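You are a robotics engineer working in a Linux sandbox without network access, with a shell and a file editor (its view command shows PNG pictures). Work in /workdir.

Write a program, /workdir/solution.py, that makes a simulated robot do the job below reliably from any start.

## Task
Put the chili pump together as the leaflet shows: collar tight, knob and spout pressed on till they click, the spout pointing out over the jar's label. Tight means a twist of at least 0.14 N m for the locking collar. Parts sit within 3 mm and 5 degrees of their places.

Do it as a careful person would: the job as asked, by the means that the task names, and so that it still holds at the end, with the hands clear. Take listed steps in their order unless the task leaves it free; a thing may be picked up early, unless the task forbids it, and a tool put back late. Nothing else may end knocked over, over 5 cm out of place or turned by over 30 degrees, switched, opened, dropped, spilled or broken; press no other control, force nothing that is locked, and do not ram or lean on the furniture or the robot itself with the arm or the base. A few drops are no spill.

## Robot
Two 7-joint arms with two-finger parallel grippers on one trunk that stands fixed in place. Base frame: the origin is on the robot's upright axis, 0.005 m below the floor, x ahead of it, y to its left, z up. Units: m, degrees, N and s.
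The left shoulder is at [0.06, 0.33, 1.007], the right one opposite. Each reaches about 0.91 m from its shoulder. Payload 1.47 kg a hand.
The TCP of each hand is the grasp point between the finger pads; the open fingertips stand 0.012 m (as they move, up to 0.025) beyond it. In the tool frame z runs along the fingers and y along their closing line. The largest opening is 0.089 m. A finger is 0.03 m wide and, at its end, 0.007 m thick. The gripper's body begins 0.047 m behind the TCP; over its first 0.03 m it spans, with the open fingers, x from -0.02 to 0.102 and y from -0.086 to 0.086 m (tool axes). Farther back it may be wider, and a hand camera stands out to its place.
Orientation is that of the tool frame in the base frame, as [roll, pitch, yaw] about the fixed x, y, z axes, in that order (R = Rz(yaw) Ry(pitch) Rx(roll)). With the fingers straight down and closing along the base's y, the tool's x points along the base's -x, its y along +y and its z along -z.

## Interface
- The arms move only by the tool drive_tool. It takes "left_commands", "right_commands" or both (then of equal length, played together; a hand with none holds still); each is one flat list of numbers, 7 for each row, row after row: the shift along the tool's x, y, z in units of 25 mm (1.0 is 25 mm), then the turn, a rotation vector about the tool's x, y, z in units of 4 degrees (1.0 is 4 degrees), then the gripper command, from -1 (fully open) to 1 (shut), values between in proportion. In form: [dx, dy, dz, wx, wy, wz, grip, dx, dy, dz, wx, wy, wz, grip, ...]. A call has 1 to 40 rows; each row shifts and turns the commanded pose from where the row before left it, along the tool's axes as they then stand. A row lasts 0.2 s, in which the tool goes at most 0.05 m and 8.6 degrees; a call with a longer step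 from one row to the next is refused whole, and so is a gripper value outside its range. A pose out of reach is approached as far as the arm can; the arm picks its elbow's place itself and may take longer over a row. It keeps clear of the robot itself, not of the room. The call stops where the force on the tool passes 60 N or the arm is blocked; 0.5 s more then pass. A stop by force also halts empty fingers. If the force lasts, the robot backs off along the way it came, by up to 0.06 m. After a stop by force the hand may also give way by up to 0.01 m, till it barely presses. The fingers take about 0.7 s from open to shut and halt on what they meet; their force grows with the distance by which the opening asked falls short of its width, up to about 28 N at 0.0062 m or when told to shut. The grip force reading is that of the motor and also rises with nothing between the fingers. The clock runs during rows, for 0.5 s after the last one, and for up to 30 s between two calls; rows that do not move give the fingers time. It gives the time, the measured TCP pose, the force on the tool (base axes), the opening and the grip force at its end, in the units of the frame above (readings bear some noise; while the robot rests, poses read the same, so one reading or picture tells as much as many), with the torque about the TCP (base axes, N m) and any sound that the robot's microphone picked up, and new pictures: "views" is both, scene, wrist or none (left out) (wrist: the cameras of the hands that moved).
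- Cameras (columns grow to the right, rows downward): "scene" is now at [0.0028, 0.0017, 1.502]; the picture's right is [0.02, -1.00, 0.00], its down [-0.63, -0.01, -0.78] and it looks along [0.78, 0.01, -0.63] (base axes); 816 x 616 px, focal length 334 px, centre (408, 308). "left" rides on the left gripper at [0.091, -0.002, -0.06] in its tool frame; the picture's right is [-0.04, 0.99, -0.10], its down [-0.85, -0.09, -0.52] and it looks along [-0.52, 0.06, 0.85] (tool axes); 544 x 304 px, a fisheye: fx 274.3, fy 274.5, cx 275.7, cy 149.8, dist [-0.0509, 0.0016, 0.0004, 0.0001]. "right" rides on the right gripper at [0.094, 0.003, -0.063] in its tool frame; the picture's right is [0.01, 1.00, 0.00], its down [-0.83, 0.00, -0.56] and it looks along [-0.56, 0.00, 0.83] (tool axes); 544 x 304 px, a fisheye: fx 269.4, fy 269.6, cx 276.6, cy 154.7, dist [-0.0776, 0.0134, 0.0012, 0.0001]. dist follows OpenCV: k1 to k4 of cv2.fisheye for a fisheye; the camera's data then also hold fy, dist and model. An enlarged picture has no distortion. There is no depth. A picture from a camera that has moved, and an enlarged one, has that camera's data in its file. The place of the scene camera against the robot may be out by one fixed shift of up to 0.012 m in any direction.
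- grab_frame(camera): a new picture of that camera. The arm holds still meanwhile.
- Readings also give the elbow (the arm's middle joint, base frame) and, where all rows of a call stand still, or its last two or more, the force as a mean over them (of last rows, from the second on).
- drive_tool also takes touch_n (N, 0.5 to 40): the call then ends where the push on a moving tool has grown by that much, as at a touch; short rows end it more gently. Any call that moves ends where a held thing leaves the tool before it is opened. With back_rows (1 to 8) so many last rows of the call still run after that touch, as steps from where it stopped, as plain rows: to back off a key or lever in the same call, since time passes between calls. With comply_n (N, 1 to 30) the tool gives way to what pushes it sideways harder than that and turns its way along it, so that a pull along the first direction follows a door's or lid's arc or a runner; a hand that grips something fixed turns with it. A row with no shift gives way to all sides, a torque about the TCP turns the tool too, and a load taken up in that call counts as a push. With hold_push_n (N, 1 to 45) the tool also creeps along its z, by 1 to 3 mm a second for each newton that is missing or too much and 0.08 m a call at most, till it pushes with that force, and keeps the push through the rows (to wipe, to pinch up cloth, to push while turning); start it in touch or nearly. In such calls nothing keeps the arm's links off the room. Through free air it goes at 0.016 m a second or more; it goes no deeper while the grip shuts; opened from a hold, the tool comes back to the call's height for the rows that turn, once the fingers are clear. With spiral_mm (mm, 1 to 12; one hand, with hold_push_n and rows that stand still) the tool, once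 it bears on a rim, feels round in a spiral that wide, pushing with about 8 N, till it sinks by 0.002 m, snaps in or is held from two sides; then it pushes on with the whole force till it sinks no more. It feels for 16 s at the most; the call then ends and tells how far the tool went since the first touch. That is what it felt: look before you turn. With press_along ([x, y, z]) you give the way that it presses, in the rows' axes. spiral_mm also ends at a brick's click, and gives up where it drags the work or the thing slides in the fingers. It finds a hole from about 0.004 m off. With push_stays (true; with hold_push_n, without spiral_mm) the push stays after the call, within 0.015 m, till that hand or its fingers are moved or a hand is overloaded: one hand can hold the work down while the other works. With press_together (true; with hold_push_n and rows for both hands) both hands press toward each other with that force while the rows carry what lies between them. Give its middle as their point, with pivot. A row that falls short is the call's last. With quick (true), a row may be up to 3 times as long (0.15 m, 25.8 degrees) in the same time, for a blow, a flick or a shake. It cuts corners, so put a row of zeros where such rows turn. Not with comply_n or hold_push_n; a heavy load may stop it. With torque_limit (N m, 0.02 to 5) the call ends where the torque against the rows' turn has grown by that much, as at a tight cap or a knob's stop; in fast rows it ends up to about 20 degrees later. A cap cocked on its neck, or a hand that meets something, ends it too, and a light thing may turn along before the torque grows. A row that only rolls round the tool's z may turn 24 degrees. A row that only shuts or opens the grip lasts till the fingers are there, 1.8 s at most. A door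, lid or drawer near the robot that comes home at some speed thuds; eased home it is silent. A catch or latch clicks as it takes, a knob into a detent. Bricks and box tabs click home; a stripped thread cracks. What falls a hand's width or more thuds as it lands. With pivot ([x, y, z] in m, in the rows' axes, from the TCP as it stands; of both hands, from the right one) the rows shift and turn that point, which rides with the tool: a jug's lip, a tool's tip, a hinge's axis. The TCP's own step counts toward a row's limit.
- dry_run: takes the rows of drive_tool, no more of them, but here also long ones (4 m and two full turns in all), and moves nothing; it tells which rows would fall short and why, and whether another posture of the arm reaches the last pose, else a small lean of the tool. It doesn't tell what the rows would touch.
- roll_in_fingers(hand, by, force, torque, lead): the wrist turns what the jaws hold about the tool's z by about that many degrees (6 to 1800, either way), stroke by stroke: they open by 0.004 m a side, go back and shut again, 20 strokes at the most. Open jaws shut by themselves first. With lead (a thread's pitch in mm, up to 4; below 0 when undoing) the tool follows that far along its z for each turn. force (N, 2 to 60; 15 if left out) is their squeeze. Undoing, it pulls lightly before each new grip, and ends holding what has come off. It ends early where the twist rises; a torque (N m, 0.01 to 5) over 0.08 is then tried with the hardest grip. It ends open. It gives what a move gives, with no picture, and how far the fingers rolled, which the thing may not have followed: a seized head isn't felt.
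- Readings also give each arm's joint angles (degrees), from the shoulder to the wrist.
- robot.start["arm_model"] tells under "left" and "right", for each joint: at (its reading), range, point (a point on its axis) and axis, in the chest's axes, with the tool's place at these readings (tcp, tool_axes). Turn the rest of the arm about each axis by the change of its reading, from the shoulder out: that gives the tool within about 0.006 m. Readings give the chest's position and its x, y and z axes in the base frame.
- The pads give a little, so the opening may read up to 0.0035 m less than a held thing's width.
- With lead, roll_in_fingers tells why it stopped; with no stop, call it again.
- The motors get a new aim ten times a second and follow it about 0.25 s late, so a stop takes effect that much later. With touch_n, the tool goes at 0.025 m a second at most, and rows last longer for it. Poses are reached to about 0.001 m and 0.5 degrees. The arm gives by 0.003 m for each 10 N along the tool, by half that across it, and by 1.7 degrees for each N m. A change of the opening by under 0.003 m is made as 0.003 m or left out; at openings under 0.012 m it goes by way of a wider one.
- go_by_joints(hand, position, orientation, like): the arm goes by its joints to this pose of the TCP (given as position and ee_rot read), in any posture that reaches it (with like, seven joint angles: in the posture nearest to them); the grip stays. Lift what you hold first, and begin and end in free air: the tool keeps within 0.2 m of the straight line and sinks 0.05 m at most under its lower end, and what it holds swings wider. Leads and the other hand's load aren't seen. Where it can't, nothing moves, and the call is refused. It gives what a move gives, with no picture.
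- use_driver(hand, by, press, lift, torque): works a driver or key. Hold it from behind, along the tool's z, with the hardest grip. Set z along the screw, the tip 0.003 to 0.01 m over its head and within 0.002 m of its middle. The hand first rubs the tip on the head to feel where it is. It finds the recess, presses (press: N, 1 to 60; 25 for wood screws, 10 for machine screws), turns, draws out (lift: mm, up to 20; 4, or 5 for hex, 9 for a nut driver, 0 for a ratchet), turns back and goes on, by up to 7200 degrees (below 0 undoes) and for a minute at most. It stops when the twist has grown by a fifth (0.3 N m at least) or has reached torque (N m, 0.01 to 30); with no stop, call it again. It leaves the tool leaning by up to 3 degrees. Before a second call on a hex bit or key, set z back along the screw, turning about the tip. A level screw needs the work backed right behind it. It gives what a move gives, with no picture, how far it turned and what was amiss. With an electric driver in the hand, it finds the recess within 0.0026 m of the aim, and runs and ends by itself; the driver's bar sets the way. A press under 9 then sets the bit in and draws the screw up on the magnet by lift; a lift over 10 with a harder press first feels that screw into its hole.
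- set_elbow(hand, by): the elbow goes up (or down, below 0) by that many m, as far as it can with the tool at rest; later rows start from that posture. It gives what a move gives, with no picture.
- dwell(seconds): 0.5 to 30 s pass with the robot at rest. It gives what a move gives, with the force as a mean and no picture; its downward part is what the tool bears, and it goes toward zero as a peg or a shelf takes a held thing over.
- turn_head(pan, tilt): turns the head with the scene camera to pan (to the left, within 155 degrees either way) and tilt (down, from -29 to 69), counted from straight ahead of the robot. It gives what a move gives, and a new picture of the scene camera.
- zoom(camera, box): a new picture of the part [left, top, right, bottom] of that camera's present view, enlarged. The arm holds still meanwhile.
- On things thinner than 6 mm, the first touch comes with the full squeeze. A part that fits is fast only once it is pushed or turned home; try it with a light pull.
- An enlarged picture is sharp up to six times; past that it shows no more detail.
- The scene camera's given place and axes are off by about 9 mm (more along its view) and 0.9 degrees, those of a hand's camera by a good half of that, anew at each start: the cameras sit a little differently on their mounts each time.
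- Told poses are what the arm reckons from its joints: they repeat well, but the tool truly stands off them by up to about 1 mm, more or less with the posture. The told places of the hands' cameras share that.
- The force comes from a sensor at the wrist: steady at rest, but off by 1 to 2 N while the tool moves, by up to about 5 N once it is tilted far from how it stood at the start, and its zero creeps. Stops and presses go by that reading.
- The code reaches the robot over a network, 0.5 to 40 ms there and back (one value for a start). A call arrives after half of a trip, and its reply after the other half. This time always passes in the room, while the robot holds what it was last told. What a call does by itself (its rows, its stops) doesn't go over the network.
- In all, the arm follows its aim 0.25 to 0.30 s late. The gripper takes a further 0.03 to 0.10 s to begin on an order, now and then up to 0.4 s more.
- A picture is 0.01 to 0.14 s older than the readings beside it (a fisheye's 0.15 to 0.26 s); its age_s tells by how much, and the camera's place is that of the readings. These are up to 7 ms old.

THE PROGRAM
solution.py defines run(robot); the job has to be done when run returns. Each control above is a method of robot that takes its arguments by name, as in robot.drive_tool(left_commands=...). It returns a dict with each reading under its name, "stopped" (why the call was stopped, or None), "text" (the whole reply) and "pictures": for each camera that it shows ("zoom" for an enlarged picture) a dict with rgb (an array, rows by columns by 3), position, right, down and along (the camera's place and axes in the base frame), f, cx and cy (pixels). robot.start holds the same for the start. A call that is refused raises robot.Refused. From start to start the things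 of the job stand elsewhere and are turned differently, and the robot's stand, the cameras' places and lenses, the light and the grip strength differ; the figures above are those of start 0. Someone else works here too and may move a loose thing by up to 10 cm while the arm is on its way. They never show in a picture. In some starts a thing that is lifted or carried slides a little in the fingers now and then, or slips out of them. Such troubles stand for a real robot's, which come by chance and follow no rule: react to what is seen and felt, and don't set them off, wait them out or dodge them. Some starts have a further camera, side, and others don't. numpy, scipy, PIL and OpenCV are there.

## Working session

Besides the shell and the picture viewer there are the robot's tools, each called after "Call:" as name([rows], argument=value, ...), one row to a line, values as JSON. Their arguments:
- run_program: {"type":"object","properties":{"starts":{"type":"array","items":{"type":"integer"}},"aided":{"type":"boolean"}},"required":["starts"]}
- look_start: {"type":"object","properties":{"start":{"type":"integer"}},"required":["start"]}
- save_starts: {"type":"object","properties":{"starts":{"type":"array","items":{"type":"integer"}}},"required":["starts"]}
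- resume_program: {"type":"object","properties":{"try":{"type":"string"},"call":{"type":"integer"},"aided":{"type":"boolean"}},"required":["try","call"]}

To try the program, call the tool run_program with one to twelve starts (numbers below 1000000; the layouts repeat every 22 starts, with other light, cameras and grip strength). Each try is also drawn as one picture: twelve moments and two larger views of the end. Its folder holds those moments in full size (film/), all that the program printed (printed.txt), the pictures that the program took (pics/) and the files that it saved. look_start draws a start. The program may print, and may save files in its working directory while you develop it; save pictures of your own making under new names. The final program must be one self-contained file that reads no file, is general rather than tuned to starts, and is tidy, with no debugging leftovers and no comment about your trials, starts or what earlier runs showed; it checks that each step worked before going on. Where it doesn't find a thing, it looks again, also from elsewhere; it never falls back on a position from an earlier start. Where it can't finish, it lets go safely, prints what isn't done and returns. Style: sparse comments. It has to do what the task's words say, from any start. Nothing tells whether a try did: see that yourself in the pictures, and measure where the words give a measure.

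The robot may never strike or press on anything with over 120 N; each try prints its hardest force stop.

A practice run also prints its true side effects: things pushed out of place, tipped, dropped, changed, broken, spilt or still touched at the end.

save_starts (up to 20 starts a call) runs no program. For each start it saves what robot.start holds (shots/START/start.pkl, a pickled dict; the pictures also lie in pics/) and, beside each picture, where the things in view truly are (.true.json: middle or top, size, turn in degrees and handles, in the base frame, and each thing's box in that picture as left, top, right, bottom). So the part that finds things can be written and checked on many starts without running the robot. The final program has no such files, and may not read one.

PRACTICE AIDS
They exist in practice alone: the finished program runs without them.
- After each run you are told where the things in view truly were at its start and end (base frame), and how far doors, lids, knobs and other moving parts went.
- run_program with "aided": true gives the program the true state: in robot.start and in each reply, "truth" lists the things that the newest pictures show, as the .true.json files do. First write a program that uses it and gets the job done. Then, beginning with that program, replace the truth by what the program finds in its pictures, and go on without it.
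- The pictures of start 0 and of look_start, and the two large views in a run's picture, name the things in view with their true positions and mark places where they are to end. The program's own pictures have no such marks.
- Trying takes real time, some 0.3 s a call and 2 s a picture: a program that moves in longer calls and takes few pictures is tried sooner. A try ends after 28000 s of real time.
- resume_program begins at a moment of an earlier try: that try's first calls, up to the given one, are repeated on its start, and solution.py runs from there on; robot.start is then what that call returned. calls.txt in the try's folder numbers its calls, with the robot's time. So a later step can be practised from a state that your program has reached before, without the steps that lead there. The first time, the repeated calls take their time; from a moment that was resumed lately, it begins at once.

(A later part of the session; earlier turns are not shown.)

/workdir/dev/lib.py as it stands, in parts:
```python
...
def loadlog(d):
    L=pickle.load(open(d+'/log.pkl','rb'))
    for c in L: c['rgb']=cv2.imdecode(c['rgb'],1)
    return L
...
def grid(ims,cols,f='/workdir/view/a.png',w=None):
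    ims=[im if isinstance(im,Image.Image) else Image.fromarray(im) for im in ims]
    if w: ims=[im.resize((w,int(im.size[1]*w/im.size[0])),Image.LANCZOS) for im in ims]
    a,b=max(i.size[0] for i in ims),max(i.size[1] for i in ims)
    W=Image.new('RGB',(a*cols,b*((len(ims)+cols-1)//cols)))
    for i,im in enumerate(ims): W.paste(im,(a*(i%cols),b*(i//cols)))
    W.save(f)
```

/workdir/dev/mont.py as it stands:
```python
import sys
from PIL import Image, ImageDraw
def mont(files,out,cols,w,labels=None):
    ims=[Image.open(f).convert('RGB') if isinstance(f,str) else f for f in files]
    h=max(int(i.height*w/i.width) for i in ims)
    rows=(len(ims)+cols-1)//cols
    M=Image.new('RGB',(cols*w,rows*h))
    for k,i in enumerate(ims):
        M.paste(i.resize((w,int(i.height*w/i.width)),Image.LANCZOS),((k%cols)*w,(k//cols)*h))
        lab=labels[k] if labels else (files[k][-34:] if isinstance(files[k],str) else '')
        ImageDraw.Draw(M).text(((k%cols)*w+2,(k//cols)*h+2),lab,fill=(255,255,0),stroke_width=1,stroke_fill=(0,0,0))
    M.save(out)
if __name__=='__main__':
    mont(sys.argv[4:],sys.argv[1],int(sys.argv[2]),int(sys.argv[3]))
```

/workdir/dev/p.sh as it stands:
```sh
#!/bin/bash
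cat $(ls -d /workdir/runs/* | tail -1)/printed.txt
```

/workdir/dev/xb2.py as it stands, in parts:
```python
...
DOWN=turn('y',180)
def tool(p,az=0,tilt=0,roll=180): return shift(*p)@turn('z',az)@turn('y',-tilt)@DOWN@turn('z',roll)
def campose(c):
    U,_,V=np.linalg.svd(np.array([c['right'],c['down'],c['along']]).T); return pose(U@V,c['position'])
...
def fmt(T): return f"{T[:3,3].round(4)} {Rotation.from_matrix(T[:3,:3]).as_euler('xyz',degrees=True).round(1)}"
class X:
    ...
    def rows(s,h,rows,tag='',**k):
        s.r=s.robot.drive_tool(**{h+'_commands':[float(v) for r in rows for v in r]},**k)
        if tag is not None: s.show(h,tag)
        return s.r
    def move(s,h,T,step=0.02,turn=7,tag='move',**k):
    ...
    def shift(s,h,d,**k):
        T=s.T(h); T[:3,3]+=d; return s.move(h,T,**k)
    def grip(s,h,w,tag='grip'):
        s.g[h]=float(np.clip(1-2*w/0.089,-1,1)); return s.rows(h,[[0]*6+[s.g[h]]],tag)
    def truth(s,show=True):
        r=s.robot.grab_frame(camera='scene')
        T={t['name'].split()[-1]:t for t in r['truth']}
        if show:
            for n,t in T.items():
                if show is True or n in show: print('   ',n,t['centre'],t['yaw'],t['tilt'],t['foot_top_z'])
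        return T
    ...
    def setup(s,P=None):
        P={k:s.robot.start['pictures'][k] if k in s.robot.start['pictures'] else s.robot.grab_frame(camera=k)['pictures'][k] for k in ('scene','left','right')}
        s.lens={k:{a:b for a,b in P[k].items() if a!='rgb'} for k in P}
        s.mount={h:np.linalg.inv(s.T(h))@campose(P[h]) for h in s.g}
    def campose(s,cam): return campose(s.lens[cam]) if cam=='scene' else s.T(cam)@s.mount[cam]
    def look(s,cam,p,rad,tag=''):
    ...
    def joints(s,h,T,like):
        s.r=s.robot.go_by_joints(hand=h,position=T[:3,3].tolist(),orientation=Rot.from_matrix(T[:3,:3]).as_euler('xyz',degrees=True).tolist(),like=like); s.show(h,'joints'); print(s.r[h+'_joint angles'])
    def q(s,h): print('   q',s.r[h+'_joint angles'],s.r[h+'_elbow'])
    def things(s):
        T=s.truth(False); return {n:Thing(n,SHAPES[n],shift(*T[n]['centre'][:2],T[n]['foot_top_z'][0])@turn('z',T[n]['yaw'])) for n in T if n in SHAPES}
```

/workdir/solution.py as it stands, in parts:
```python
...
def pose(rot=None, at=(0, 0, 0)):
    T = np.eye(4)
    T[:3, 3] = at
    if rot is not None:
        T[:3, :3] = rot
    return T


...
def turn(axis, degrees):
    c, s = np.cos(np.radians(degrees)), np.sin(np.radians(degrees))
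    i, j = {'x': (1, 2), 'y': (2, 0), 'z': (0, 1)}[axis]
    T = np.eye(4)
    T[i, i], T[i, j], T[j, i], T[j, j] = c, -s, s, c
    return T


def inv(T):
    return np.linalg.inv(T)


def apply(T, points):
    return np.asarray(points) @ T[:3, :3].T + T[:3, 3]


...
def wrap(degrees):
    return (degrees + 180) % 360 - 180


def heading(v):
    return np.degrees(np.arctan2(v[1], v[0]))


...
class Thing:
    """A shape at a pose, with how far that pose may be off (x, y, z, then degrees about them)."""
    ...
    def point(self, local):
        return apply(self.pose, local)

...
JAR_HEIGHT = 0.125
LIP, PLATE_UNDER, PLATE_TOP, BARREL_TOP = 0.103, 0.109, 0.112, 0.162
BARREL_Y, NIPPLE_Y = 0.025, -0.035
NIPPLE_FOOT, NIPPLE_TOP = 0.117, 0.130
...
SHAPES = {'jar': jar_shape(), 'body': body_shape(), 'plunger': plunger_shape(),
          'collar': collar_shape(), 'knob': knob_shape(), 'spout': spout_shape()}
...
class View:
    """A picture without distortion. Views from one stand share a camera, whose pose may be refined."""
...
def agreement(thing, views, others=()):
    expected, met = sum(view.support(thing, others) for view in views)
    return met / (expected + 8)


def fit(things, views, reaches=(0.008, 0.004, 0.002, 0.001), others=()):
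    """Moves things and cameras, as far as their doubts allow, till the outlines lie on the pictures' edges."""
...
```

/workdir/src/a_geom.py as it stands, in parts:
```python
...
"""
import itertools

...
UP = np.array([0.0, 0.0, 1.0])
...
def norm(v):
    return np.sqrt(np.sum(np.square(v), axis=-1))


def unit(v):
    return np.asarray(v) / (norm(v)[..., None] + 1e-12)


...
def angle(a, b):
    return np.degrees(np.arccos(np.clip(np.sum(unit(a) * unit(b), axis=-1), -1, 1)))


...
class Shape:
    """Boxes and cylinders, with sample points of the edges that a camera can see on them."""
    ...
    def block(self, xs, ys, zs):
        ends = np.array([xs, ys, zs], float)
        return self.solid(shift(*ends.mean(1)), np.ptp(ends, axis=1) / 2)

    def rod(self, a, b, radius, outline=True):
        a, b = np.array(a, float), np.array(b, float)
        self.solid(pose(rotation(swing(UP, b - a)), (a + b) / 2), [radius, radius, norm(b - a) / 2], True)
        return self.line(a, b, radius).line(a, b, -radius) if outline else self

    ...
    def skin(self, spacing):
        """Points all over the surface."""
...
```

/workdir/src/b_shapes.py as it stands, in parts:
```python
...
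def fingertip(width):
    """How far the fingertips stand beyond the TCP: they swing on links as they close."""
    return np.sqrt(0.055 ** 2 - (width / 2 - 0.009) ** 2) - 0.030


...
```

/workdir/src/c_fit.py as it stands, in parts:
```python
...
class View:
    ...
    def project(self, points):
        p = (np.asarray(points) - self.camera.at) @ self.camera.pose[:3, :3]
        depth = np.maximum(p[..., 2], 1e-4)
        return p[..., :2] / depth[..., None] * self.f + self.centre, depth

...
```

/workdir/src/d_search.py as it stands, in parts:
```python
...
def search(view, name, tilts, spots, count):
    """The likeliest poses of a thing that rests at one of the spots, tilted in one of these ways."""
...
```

```bash
cd /workdir && cat > dev/e7.py <<'E'
def run(robot):
    x=X(robot); x.setup(); h='right'
    x.move('left',tool([.34,.33,1.15],135),tag=None); x.move(h,tool([.34,-.33,1.15],-135),tag=None)
    tr=x.truth(False); c=np.array(tr['spout']['centre']); z=tr['jar']['foot_top_z'][0]
    def spout(tilts,spots,tr):
        pic=x.look('scene',np.array(tr['spout']['centre']),.1); v=View(pic,Thing('cam',None,campose(pic),(0,)*6))
        H=[Thing('spout',SHAPES['spout'],T,(.01,.01,.003,12,12,10)) for T in search(v,'spout',tilts,spots,8)]
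        for t in H: fit([t],[v],(.006,.004,.002,.001))
        t=max(H,key=lambda t:agreement(t,[v])); print('spout',agreement(t,[v]),t.pose[:3,:3])
        t.pose=shift(*(tr['spout']['centre']-t.point([0,-.030,.0315])))@t.pose; print(t.at-[0,0,z]); return t
    g=np.arange(-.04,.04,.003)
    sp=spout([turn('y',96),turn('y',-96)],np.array([[c[0]+a,c[1]+b,z] for a in g for b in g]),tr)
    T=x.things(); body,jar=T['body'],T['jar']
    b=body.point([0,BARREL_Y,BARREL_TOP-.012]); a=tr['body']['yaw']
    x.joints(h,tool(b+[-.1,-.05,.12],20),[20,0,0,90,0,90,0])
    x.grip(h,.055,None); x.move(h,tool(b+[0,0,.05],a),tag=None)
    x.move(h,tool(b,a),tag=None)
    x.grip(h,0,None)
    x.shift(h,[0,0,.14],tag=None,step=.012)
    G=inv(body.pose)@tool(b,a); goal=x.things()['jar'].pose@shift(z=JAR_HEIGHT-PLATE_UNDER)
    x.move(h,shift(z=.135)@goal@G,tag=None,step=.012,turn=4)
    x.move(h,shift(z=.015)@goal@G,tag=None,step=.012)
    x.move(h,shift(z=-.008)@goal@G,step=.002,touch_n=5); x.truth(['body','jar'])
    x.grip(h,.06,None); x.shift(h,[0,0,.06],tag=None)
    p=x.things()['plunger'].point([0,0,.1])
    x.grip(h,.04,None); x.move(h,tool(p+[0,0,.12],20),tag=None); x.move(h,tool(p,20),tag=None); x.grip(h,0,None); x.shift(h,[0,0,.2],tag=None)
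    T=x.things(); top=T['body'].point([0,BARREL_Y,BARREL_TOP]); print('top',top)
    x.move(h,tool(top+[0,0,.125],20),tag=None);x.move(h,tool(top+[0,0,.105],20),tag=None)
    x.move(h,tool(top+[0,0,.04],20),step=.002,touch_n=15,comply_n=2); x.truth(['plunger'])
    x.grip(h,.03,None); x.shift(h,[0,0,.06],tag=None)
    p=x.things()['knob'].point([0,0,.027])
    x.grip(h,.05,None); x.move(h,tool(p+[0,0,.24],70),tag=None); x.move(h,tool(p,70),tag=None); x.grip(h,0); x.shift(h,[0,0,.24],tag=None)
    T=x.things(); top=T['plunger'].point([0,0,.1]); print('rod',top)
    x.move(h,tool(top+[0,0,.05],70),tag=None);x.move(h,tool(top+[0,0,.032],70))
    x.move(h,tool(top+[0,0,-.0],70),step=.002,touch_n=4); x.truth(['knob'])
    for i in range(14):
        x.rows(h,[[0,0,.04,0,0,0,1]]*1+[[0]*6+[1]]*2); x.truth(['knob'])
        if x.r['right_force'][2]>45: break
    x.grip(h,.05,None); x.shift(h,[0,0,.06],tag=None); x.truth(['knob','plunger'])
    side=np.sign(sp.pose[2,0]); beta=65
    G=shift(z=.014)@turn('z',0 if side>0 else 180)@turn('y',beta)@DOWN@shift(z=-.025+.002)
    P=sp.pose@G; print(fmt(P))
    x.grip(h,.04,None); x.move(h,tool([.45,-.33,1.05],np.sign(P[1,0])*90),tag=None); x.move(h,shift(z=.1)@P); x.q(h); x.move(h,P,touch_n=6); x.grip(h,0); x.look(h,sp.at,.05); x.shift(h,[-.1,0,.25]); x.q(h)
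    body=x.things()['body']; seat=body.pose@shift(0,NIPPLE_Y,NIPPLE_FOOT)
    def cost(a):
        Q=seat@turn('z',a)@G; return abs(abs(wrap(heading(Q[:3,2])-heading(Q[:3,3]-[.06,-.33,0])))-45)+.1*abs(a)
    a=min(range(-100,101,10),key=cost); Q=seat@turn('z',a)@G; print(a,fmt(Q))
    x.move(h,tool([.45,-.25,1.05],np.sign(P[1,0])*60),tag=None);x.move(h,shift(z=.16)@Q); x.q(h); x.move(h,shift(z=.018)@Q); x.truth(['spout']); print('want',apply(shift(z=.018)@seat@turn('z',a),[0,-.03,.0315]))
    x.shift(h,apply(shift(z=.016)@seat@turn('z',a),[0,-.03,.0315])-x.truth(False)['spout']['centre'])
    for cam in ('right','left','scene'): x.look(cam,seat[:3,3]+[0,0,.03],.05)
    x.shift(h,[0,0,-.02],step=.002,touch_n=4); x.truth(['spout']); print('seat',seat[:3,3])
    x.grip(h,.034); x.move(h,x.T(h)@shift(z=-.06)); x.truth(['spout'])
    for cam in ('right','left','scene'): x.look(cam,seat[:3,3]+[0,0,.03],.05)
    x.shift(h,[0,0,.15],tag=None)
    G2=shift(z=.022+.025)@turn('z',90)@DOWN
    yaw=x.truth(['spout'])['spout']['yaw']; now=shift(*seat[:2,3],x.truth(False)['spout']['centre'][2]-.0315)@turn('z',yaw)
    x.move(h,shift(z=.1)@now@G2); x.q(h); x.move(h,now@G2); x.grip(h,0); x.truth(['spout'])
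    x.move(h,pose(seat[:3,:3],now[:3,3])@G2); x.truth(['spout','jar'])
    for i in range(24):
        x.rows(h,[[0,0,.04,0,0,0,1]]*1+[[0]*6+[1]]*2); x.truth(['spout'])
        if x.r['right_force'][2]>45: break
    x.rows(h,[[0,0,-.04,0,0,0,1]]*12); x.rows(h,[[0,0,0,0,0,1,1]]*4); x.truth(['spout','jar'])
    for cam in ('right','left','scene'): x.look(cam,seat[:3,3]+[0,0,.03],.05)
    x.grip(h,.034); x.shift(h,[0,0,.1])
E
cat src/*.py dev/xb2.py dev/e7.py > solution.py
```

```text
(no output)
```

Call:
run_program(starts=[11], aided=true)

```text
start 11: the program crashed; ended at 127 s after 88 calls; force stops 1, the hardest at 80 N; side effects: chili knob on the floor; picture: runs/015_start11/film.png
truly, at the start (base frame, m): pump jar middle [0.625, 0.007, 0.797], turned -54.0 degrees; pump body middle [0.573, -0.175, 0.825], turned 75.0 degrees; pump plunger middle [0.602, -0.278, 0.794], turned 100.0 degrees; locking collar middle [0.476, -0.275, 0.754], turned -22.0 degrees; plunger knob middle [0.473, -0.342, 0.756], turned 34.0 degrees; pump spout middle [0.664, -0.391, 0.743], turned 15.0 degrees; pump parts board middle [0.561, -0.249, 0.752], turned -101.0 degrees
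truly, at the end (base frame, m): pump jar middle [0.6, -0.006, 0.797], turned -48.0 degrees; pump body middle [0.618, -0.002, 0.842], turned -42.0 degrees; pump plunger middle [0.643, 0.034, 0.963], turned 100.0 degrees; locking collar middle [0.476, -0.275, 0.754], turned -22.0 degrees; plunger knob middle [0.453, -0.685, 0.006], turned 72.0 degrees; pump spout middle [0.664, -0.391, 0.743], turned 15.0 degrees
: row 14 (row 14: the arm is stretched; short by 0.017 m and 5.0 degrees)', 'stops so far: 1, the hardest at 80 N']
   q [-0.4, 69.5, -15.7, 21.5, 2.8, 118.4, -28.1] [0.352, -0.3462, 1.062]
move t 108.9 right [0.6398, -0.4113, 0.87] [-177.8, 31.1, 18.3] F [-0.5, -0.7, -0.4] M [0.1, -0.03, -0.04] w 0.0401 0.1 ['right hand out of reach, approached as far as the arm can: row 2 (row 2: the arm is stretched; short by 0.018 m and 2.0 degrees)', 'stops so far: 1, the hardest at 80 N']
grip t 110.0 right [0.6398, -0.4113, 0.87] [-177.8, 31.1, 18.3] F [-0.5, -0.6, -0.3] M [0.09, -0.04, -0.04] w 0.0 17.1 ['stops so far: 1, the hardest at 80 N']
move t 113.4 right [0.5405, -0.4109, 1.1187] [-177.8, 31.1, 18.3] F [-1.0, -0.8, -0.9] M [0.1, -0.06, -0.05] w 0.0 17.0 ['stops so far: 1, the hardest at 80 N']
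   q [1.1, 43.6, -15.0, 28.6, -4.5, 136.9, -32.7] [0.299, -0.3389, 1.184]
-60 [ 0.5902 -0.0484  0.9017] [-180.  -65.   78.]
move t 119.4 right [0.59, -0.0485, 1.063] [179.7, -65.0, 78.4] F [0.9, 0.3, 1.3] M [-0.21, 0.1, 0.12] w 0.0 16.4 ['stops so far: 1, the hardest at 80 N']
   q [24.0, 7.3, -12.8, 112.1, 78.4, 59.5, -110.7] [0.145, -0.305, 1.2911]
move t 121.6 right [0.5894, -0.0474, 0.9189] [179.7, -65.0, 78.3] F [0.8, 0.3, 1.1] M [-0.17, 0.08, 0.11] w 0.0 17.5 ['stops so far: 1, the hardest at 80 N']
    spout [0.664, -0.391, 0.743] 15.0 99 [0.726, 0.76]
want [ 0.5652 -0.0218  0.9275]
move t 126.5 right [0.4913, 0.3205, 1.1039] [179.5, -64.9, 78.4] F [1.0, -0.2, 1.2] M [-0.16, 0.1, 0.14] w 0.0 17.2 ['stops so far: 1, the hardest at 80 N']
Traceback (most recent call last):
  File "solution.py", line 661, in run
    for cam in ('right','left','scene'): x.look(cam,seat[:3,3]+[0,0,.03],.05)
                                         ~~~~~~^^^^^^^^^^^^^^^^^^^^^^^^^^^^^^
  File "solution.py", line 601, in look
    z=s.zoom(cam,[*lo,*hi],tag)
  File "solution.py", line 584, in zoom
    r=s.robot.zoom(camera=cam,box=[float(b) for b in box]); c=r['pictures']['zoom']; s.keep(cam,c,tag); s.ztext=r['text']; return c
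Refused: 464.50580256759895 is not a number from 0 to 304
```

```bash
cd /workdir && dev/p.sh | sed -e 's/ right / /; s/M \[[^]]*\] //' | cut -c1-230
```

```text
spout 0.7595038615481954 [[ 0.1609  0.1512  0.9753]
 [ 0.0331 -0.9885  0.1478]
 [ 0.9864  0.0085 -0.164 ]]
[ 0.6378 -0.4253  0.0144]
joints t 10.5 [0.449, -0.2186, 1.0135] [179.8, 0.1, 19.7] F [-0.1, 0.1, 0.0] w 0.0888 0.1 []
[17.5, -13.9, -1.3, 123.7, -0.5, 70.3, -3.3]
move t 32.2 [0.6394, 0.0159, 0.9255] [178.0, 0.0, -52.8] F [-0.8, -0.9, -8.2] w 0.0307 21.1 ['stops so far: 1, the hardest at 80 N', 'stopped in row 16 (right hand): the force on the tool changed by as much as was asked']
    jar [0.6, -0.006, 0.797] -48.0 0 [0.734, 0.859]
    body [0.621, -0.004, 0.846] -38.0 3 [0.761, 0.93]
top [0.6357 0.0166 0.923 ]
move t 52.2 [0.6332, 0.0118, 1.0225] [-180.0, -1.1, 19.9] F [-0.1, -0.3, 0.5] w 0.0079 21.1 ['stops so far: 1, the hardest at 80 N', 'stopped in row 13 (right hand): the force on the tool changed by as much as was asked']
    plunger [0.633, 0.012, 0.973] 100.0 0 [0.923, 1.024]
grip t 64.4 [0.4727, -0.3416, 0.771] [-180.0, 0.0, 69.9] F [0.1, 0.2, 0.2] w 0.0355 20.8 ['stops so far: 1, the hardest at 80 N']
rod [0.639 0.021 1.016]
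move t 72.8 [0.6258, -0.0058, 1.0593] [179.9, 0.0, 69.9] F [-0.1, -0.2, -0.1] w 0.0355 20.8 ['right hand out of reach, approached as far as the arm can: row 1 (row 1: the arm is stretched; short by 0.015 m and 0.0 degrees)', 'stop
move t 78.9 [0.6363, 0.0184, 1.0167] [179.8, -0.2, 69.9] F [0.3, 0.0, 0.1] w 0.0355 21.4 ['stops so far: 1, the hardest at 80 N']
    knob [0.636, 0.018, 1.002] 34.0 0 [0.99, 1.013]
 t 80.1 [0.6365, 0.0194, 1.0154] [179.8, -0.2, 69.9] F [0.4, 0.0, 0.1] w 0.0355 20.9 ['stops so far: 1, the hardest at 80 N']
    knob [0.636, 0.019, 1.001] 34.0 0 [0.989, 1.012]
 t 82.0 [0.637, 0.0193, 1.0149] [179.7, -0.3, 69.9] F [0.4, -0.1, -0.1] w 0.0355 21.4 ['stops so far: 1, the hardest at 80 N']
    knob [0.637, 0.019, 1.0] 34.0 0 [0.988, 1.012]
 t 83.2 [0.637, 0.0192, 1.0148] [179.7, -0.3, 69.9] F [0.4, -0.1, 0.0] w 0.0355 21.2 ['stops so far: 1, the hardest at 80 N']
    knob [0.637, 0.019, 1.0] 34.0 0 [0.988, 1.012]
 t 84.3 [0.6369, 0.0189, 1.0135] [179.8, -0.2, 69.9] F [0.2, 0.2, -0.2] w 0.0355 20.9 ['stops so far: 1, the hardest at 80 N']
    knob [0.637, 0.019, 0.999] 34.0 0 [0.987, 1.01]
 t 85.5 [0.6379, 0.019, 1.0126] [179.8, -0.2, 69.9] F [0.1, 0.3, -0.1] w 0.0355 21.2 ['stops so far: 1, the hardest at 80 N']
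    knob [0.638, 0.019, 0.998] 34.0 0 [0.986, 1.009]
 t 86.6 [0.6377, 0.0189, 1.0113] [179.8, -0.2, 69.9] F [0.3, 0.0, -0.3] w 0.0355 21.4 ['stops so far: 1, the hardest at 80 N']
    knob [0.638, 0.019, 0.997] 34.0 0 [0.985, 1.008]
 t 87.8 [0.6378, 0.019, 1.0101] [179.8, -0.1, 69.9] F [0.2, -0.1, -0.3] w 0.0355 20.7 ['stops so far: 1, the hardest at 80 N']
    knob [0.638, 0.019, 0.996] 34.0 0 [0.984, 1.007]
 t 89.7 [0.637, 0.0191, 1.0099] [179.8, -0.1, 69.9] F [0.3, 0.4, -0.3] w 0.0355 20.9 ['stops so far: 1, the hardest at 80 N']
    knob [0.637, 0.019, 0.995] 34.0 0 [0.983, 1.007]
 t 90.9 [0.637, 0.0191, 1.0082] [179.8, -0.1, 69.9] F [0.1, 0.1, -0.2] w 0.0355 20.5 ['stops so far: 1, the hardest at 80 N']
    knob [0.637, 0.019, 0.993] 34.0 0 [0.982, 1.005]
 t 92.0 [0.6368, 0.0191, 1.0074] [179.8, -0.1, 69.9] F [0.0, -0.1, 0.0] w 0.0355 21.1 ['stops so far: 1, the hardest at 80 N']
    knob [0.637, 0.019, 0.992] 34.0 0 [0.981, 1.004]
 t 93.2 [0.637, 0.019, 1.0062] [179.8, -0.1, 69.9] F [0.4, 0.0, -0.1] w 0.0355 21.2 ['stops so far: 1, the hardest at 80 N']
    knob [0.637, 0.019, 0.991] 34.0 0 [0.98, 1.003]
 t 94.4 [0.637, 0.0188, 1.0052] [179.8, -0.1, 69.9] F [0.3, 0.0, 0.2] w 0.0355 20.8 ['stops so far: 1, the hardest at 80 N']
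    knob [0.637, 0.019, 0.991] 34.0 0 [0.979, 1.002]
 t 95.5 [0.637, 0.019, 1.0043] [179.8, -0.1, 69.9] F [0.1, 0.1, 0.4] w 0.0355 20.5 ['stops so far: 1, the hardest at 80 N']
    knob [0.637, 0.019, 0.989] 34.0 0 [0.978, 1.001]
 t 96.7 [0.6368, 0.0191, 1.0033] [179.8, -0.1, 69.9] F [0.2, 0.3, -0.4] w 0.0355 20.7 ['stops so far: 1, the hardest at 80 N']
    knob [0.637, 0.019, 0.988] 34.0 0 [0.977, 1.0]
    plunger [0.643, 0.034, 0.963] 100.0 26 [0.911, 1.015]
    knob [0.582, -0.713, 0.753] 48.0 90 [0.73, 0.776]
[ 0.6643 -0.4211  0.7651] [179.4  34.4   8.4]
move t 107.4 [0.6382, -0.4096, 0.888] [-177.4, 30.7, 19.7] F [-0.7, -0.4, -0.7] w 0.0401 0.0 ['right hand out of reach, approached as far as the arm can: row 14 (row 14: the arm is stretched; short by 0.017 m and 5.0 degrees)', 's
   q [-0.4, 69.5, -15.7, 21.5, 2.8, 118.4, -28.1] [0.352, -0.3462, 1.062]
move t 108.9 [0.6398, -0.4113, 0.87] [-177.8, 31.1, 18.3] F [-0.5, -0.7, -0.4] w 0.0401 0.1 ['right hand out of reach, approached as far as the arm can: row 2 (row 2: the arm is stretched; short by 0.018 m and 2.0 degrees)', 'stop
grip t 110.0 [0.6398, -0.4113, 0.87] [-177.8, 31.1, 18.3] F [-0.5, -0.6, -0.3] w 0.0 17.1 ['stops so far: 1, the hardest at 80 N']
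move t 113.4 [0.5405, -0.4109, 1.1187] [-177.8, 31.1, 18.3] F [-1.0, -0.8, -0.9] w 0.0 17.0 ['stops so far: 1, the hardest at 80 N']
   q [1.1, 43.6, -15.0, 28.6, -4.5, 136.9, -32.7] [0.299, -0.3389, 1.184]
-60 [ 0.5902 -0.0484  0.9017] [-180.  -65.   78.]
move t 119.4 [0.59, -0.0485, 1.063] [179.7, -65.0, 78.4] F [0.9, 0.3, 1.3] w 0.0 16.4 ['stops so far: 1, the hardest at 80 N']
   q [24.0, 7.3, -12.8, 112.1, 78.4, 59.5, -110.7] [0.145, -0.305, 1.2911]
move t 121.6 [0.5894, -0.0474, 0.9189] [179.7, -65.0, 78.3] F [0.8, 0.3, 1.1] w 0.0 17.5 ['stops so far: 1, the hardest at 80 N']
    spout [0.664, -0.391, 0.743] 15.0 99 [0.726, 0.76]
want [ 0.5652 -0.0218  0.9275]
move t 126.5 [0.4913, 0.3205, 1.1039] [179.5, -64.9, 78.4] F [1.0, -0.2, 1.2] w 0.0 17.2 ['stops so far: 1, the hardest at 80 N']
Traceback (most recent call last):
  File "solution.py", line 661, in run
    for cam in ('right','left','scene'): x.look(cam,seat[:3,3]+[0,0,.03],.05)
                                         ~~~~~~^^^^^^^^^^^^^^^^^^^^^^^^^^^^^^
  File "solution.py", line 601, in look
    z=s.zoom(cam,[*lo,*hi],tag)
  File "solution.py", line 584, in zoom
    r=s.robot.zoom(camera=cam,box=[float(b) for b in box]); c=r['pictures']['zoom']; s.keep(cam,c,tag); s.ztext=r['text']; return c
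Refused: 464.50580256759895 is not a number from 0 to 304
```

```bash
cd /workdir
cat > src/e_arm.py <<'E'


# ---------------------------------------------------------------- arms

OPEN = 0.089
DOWN = turn('x', 180)


@functools.lru_cache(64)
def gripper(millimetres):
    """The gripper's shape at this opening, and points on it."""
    shape, half, tip = Shape(1), millimetres / 2000, fingertip(millimetres / 1000)
    for s in (-1, 1):
        shape.block((-0.015, 0.015), (s * half, s * (half + 0.007)), (tip - 0.045, tip))
        shape.block((-0.009, 0.009), (s * half, s * (half + 0.014)), (tip - 0.045, tip - 0.009))
        shape.block((-0.019, 0.019), (s * (half + 0.002), s * (half + 0.032)), (-0.05, tip - 0.042))
    shape.block((-0.02, 0.02), (-half - 0.042, half + 0.042), (-0.1, -0.047))
    shape.block((-0.06, 0.04), (-0.055, 0.055), (-0.15, -0.078))
    shape.block((0.075, 0.118), (-0.024, 0.024), (-0.09, -0.046)).rod((0.1, 0, -0.085), (0.04, 0, -0.15), 0.018, False)
    shape.rod((0, 0, -0.15), (0, 0, -0.29), 0.048, False)
    return shape, shape.skin(0.04)


class Arm:
    """What an arm can reach with its elbow up, reckoned from the robot's own model of it."""

    def __init__(self, name, start):
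        model = start['arm_model'][name]
        chest = pose(np.transpose(start['chest axes']), start['chest position'])
        points, axes = np.array(model['point']), np.array(model['axis'])
        along = unit(model['tcp'] - points[6])
        self.name, self.shoulder = name, apply(chest, points[1])
        self.upper, self.fore = norm(points[3] - points[1]), norm(points[4] - points[3])
        self.length, self.crank = (model['tcp'] - points[4]) @ along, norm(np.cross(points[6] - points[4], along))
        self.kink = np.arcsin(norm(np.cross(axes[4], unit(points[4] - points[3]))))
        self.roll_sign = np.sign(axes[6] @ along)
        side = np.sign(self.shoulder[1])
        self.rest = shift(*self.shoulder + (0.28, 0, 0.14)) @ turn('z', side * 140) @ DOWN

    def posture(self, tools):
        """For tool poses: elbow, wrist, stretch (1 is straight), and the last three joints' angles."""
        along = tools[..., :3, 2]
        hub = tools[..., :3, 3] - self.length * along - self.shoulder
        forearm = unit(hub) - 0.4 * UP
        for _ in range(4):
            outward = unit(forearm - along * (forearm * along).sum(-1, keepdims=True))
            wrist = hub - self.crank * outward
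            span, line, level = norm(wrist)[..., None], unit(wrist), unit(np.cross(UP, wrist))
            rise = np.cross(line, level)
            part = np.clip((span ** 2 + self.upper ** 2 - self.fore ** 2) / (2 * span), -self.upper, self.upper)
            height = np.sqrt(self.upper ** 2 - part ** 2)
            dip = np.arctan2(height, span - part) + self.kink
            forearm = line * np.cos(dip) - rise * np.sin(dip)
        roll = np.degrees(np.arctan2(-(tools[..., :3, 1] * outward).sum(-1), (tools[..., :3, 0] * outward).sum(-1)))
        return (self.shoulder + line * part + rise * height, self.shoulder + wrist, span[..., 0] / (self.upper + self.fore),
                angle(np.cross(forearm, along), level), angle(forearm, along), roll)

    def strain(self, tools, slack=0):
        """A cost for each tool pose, infinite where it is out of reach. Slack (0 to 1) uses up the margins."""
        _, _, stretch, twist, bend, roll = self.posture(tools)
        cost = ((np.maximum(stretch - 0.92, 0) / 0.07) ** 2 + (twist / 150) ** 2 + (np.maximum(40 - bend, 0) / 25) ** 2
                + (roll / 190) ** 4 + (angle(tools[..., :3, 2], -UP) / 55) ** 2)
        fine = ((0.45 < stretch) & (stretch < 0.982 + 0.012 * slack) & (twist < 110 + 15 * slack)
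                & (bend > 18 - 8 * slack) & (bend < 135 + 10 * slack) & (np.abs(roll) < 152 + 16 * slack))
        return np.where(fine, cost, np.inf)

    def links(self, tool, elbow):
        wrist = self.posture(tool)[1]
        shape = Shape(1).rod(self.shoulder, elbow, 0.07, False).rod(elbow, wrist + 0.06 * unit(wrist - elbow), 0.07, False)
        return Thing(self.name + ' arm', shape, np.eye(4))
E
sed -i 's/^import itertools/import functools\nimport itertools/' src/a_geom.py
cd dev && python - <<'E'
from lib import *
L=loadlog('../runs/007_start21')
ims=[]
for c in L[28:]:
    v=View(c,Thing('c',None,campose(c))); im=c['rgb'].copy()
    for h in ('left','right'):
        sh=gripper(round(c['w'][h]*1000))[0]
        for F,H in zip(sh.frames,sh.halves):
            C=np.array(list(itertools.product((-1,1),repeat=3))); P=v.project(apply(c['tools'][h]@inv(F),C*H))[0]
            for i,j in itertools.combinations(range(8),2):
                if (C[i]!=C[j]).sum()==1 and np.abs(P).max()<3000: cv2.line(im,tuple(map(int,P[i])),tuple(map(int,P[j])),(0,255,0),1)
    ims.append(im)
grid(ims,3,w=600); print(len(gripper(40)[1]))
d=pickle.load(open('../shots/3/start.pkl','rb')); A=Arm('right',d)
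for p,r,q in (([0.5932, 0.0106, 0.9304],[-180.0, 0.3, 6.2],[29.6, 34.6, 4.1, 75.0, -2.3, 70.9, 27.7,0.2403, -0.2231, 1.2189]),([0.59, -0.0485, 1.063],[179.7, -65.0, 78.4],[24.0, 7.3, -12.8, 112.1, 78.4, 59.5, -110.7,0.145, -0.305, 1.2911]),([0.6258, -0.0058, 1.0593],[179.9, 0.0, 69.9],0),([0.6398, -0.4113, 0.87],[-177.8, 31.1, 18.3],[-0.4, 69.5, -15.7, 21.5, 2.8, 118.4, -28.1])):
    print([np.round(v,3) for v in A.posture(pose(Rotation.from_euler('xyz',r,degrees=True).as_matrix(),p))],q)
E
```

```text
183
[array([ 0.236, -0.218,  1.218]), array([ 0.53 , -0.03 ,  1.178]), np.float64(0.9), np.float64(0.141), np.float64(70.829), np.float64(26.285)] [29.6, 34.6, 4.1, 75.0, -2.3, 70.9, 27.7, 0.2403, -0.2231, 1.2189]
[array([ 0.147, -0.312,  1.291]), array([ 0.477, -0.242,  1.191]), np.float64(0.715), np.float64(77.105), np.float64(58.201), np.float64(-110.703)] [24.0, 7.3, -12.8, 112.1, 78.4, 59.5, -110.7, 0.145, -0.305, 1.2911]
[array([ 0.289, -0.199,  1.144]), array([ 0.56 , -0.043,  1.306]), np.float64(1.0), np.float64(0.079), np.float64(104.626), np.float64(-40.068)] 0
[array([ 0.353, -0.348,  1.058]), array([ 0.698, -0.37 ,  1.118]), np.float64(1.001), np.float64(10.111), np.float64(116.716), np.float64(-23.448)] [-0.4, 69.5, -15.7, 21.5, 2.8, 118.4, -28.1]
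```

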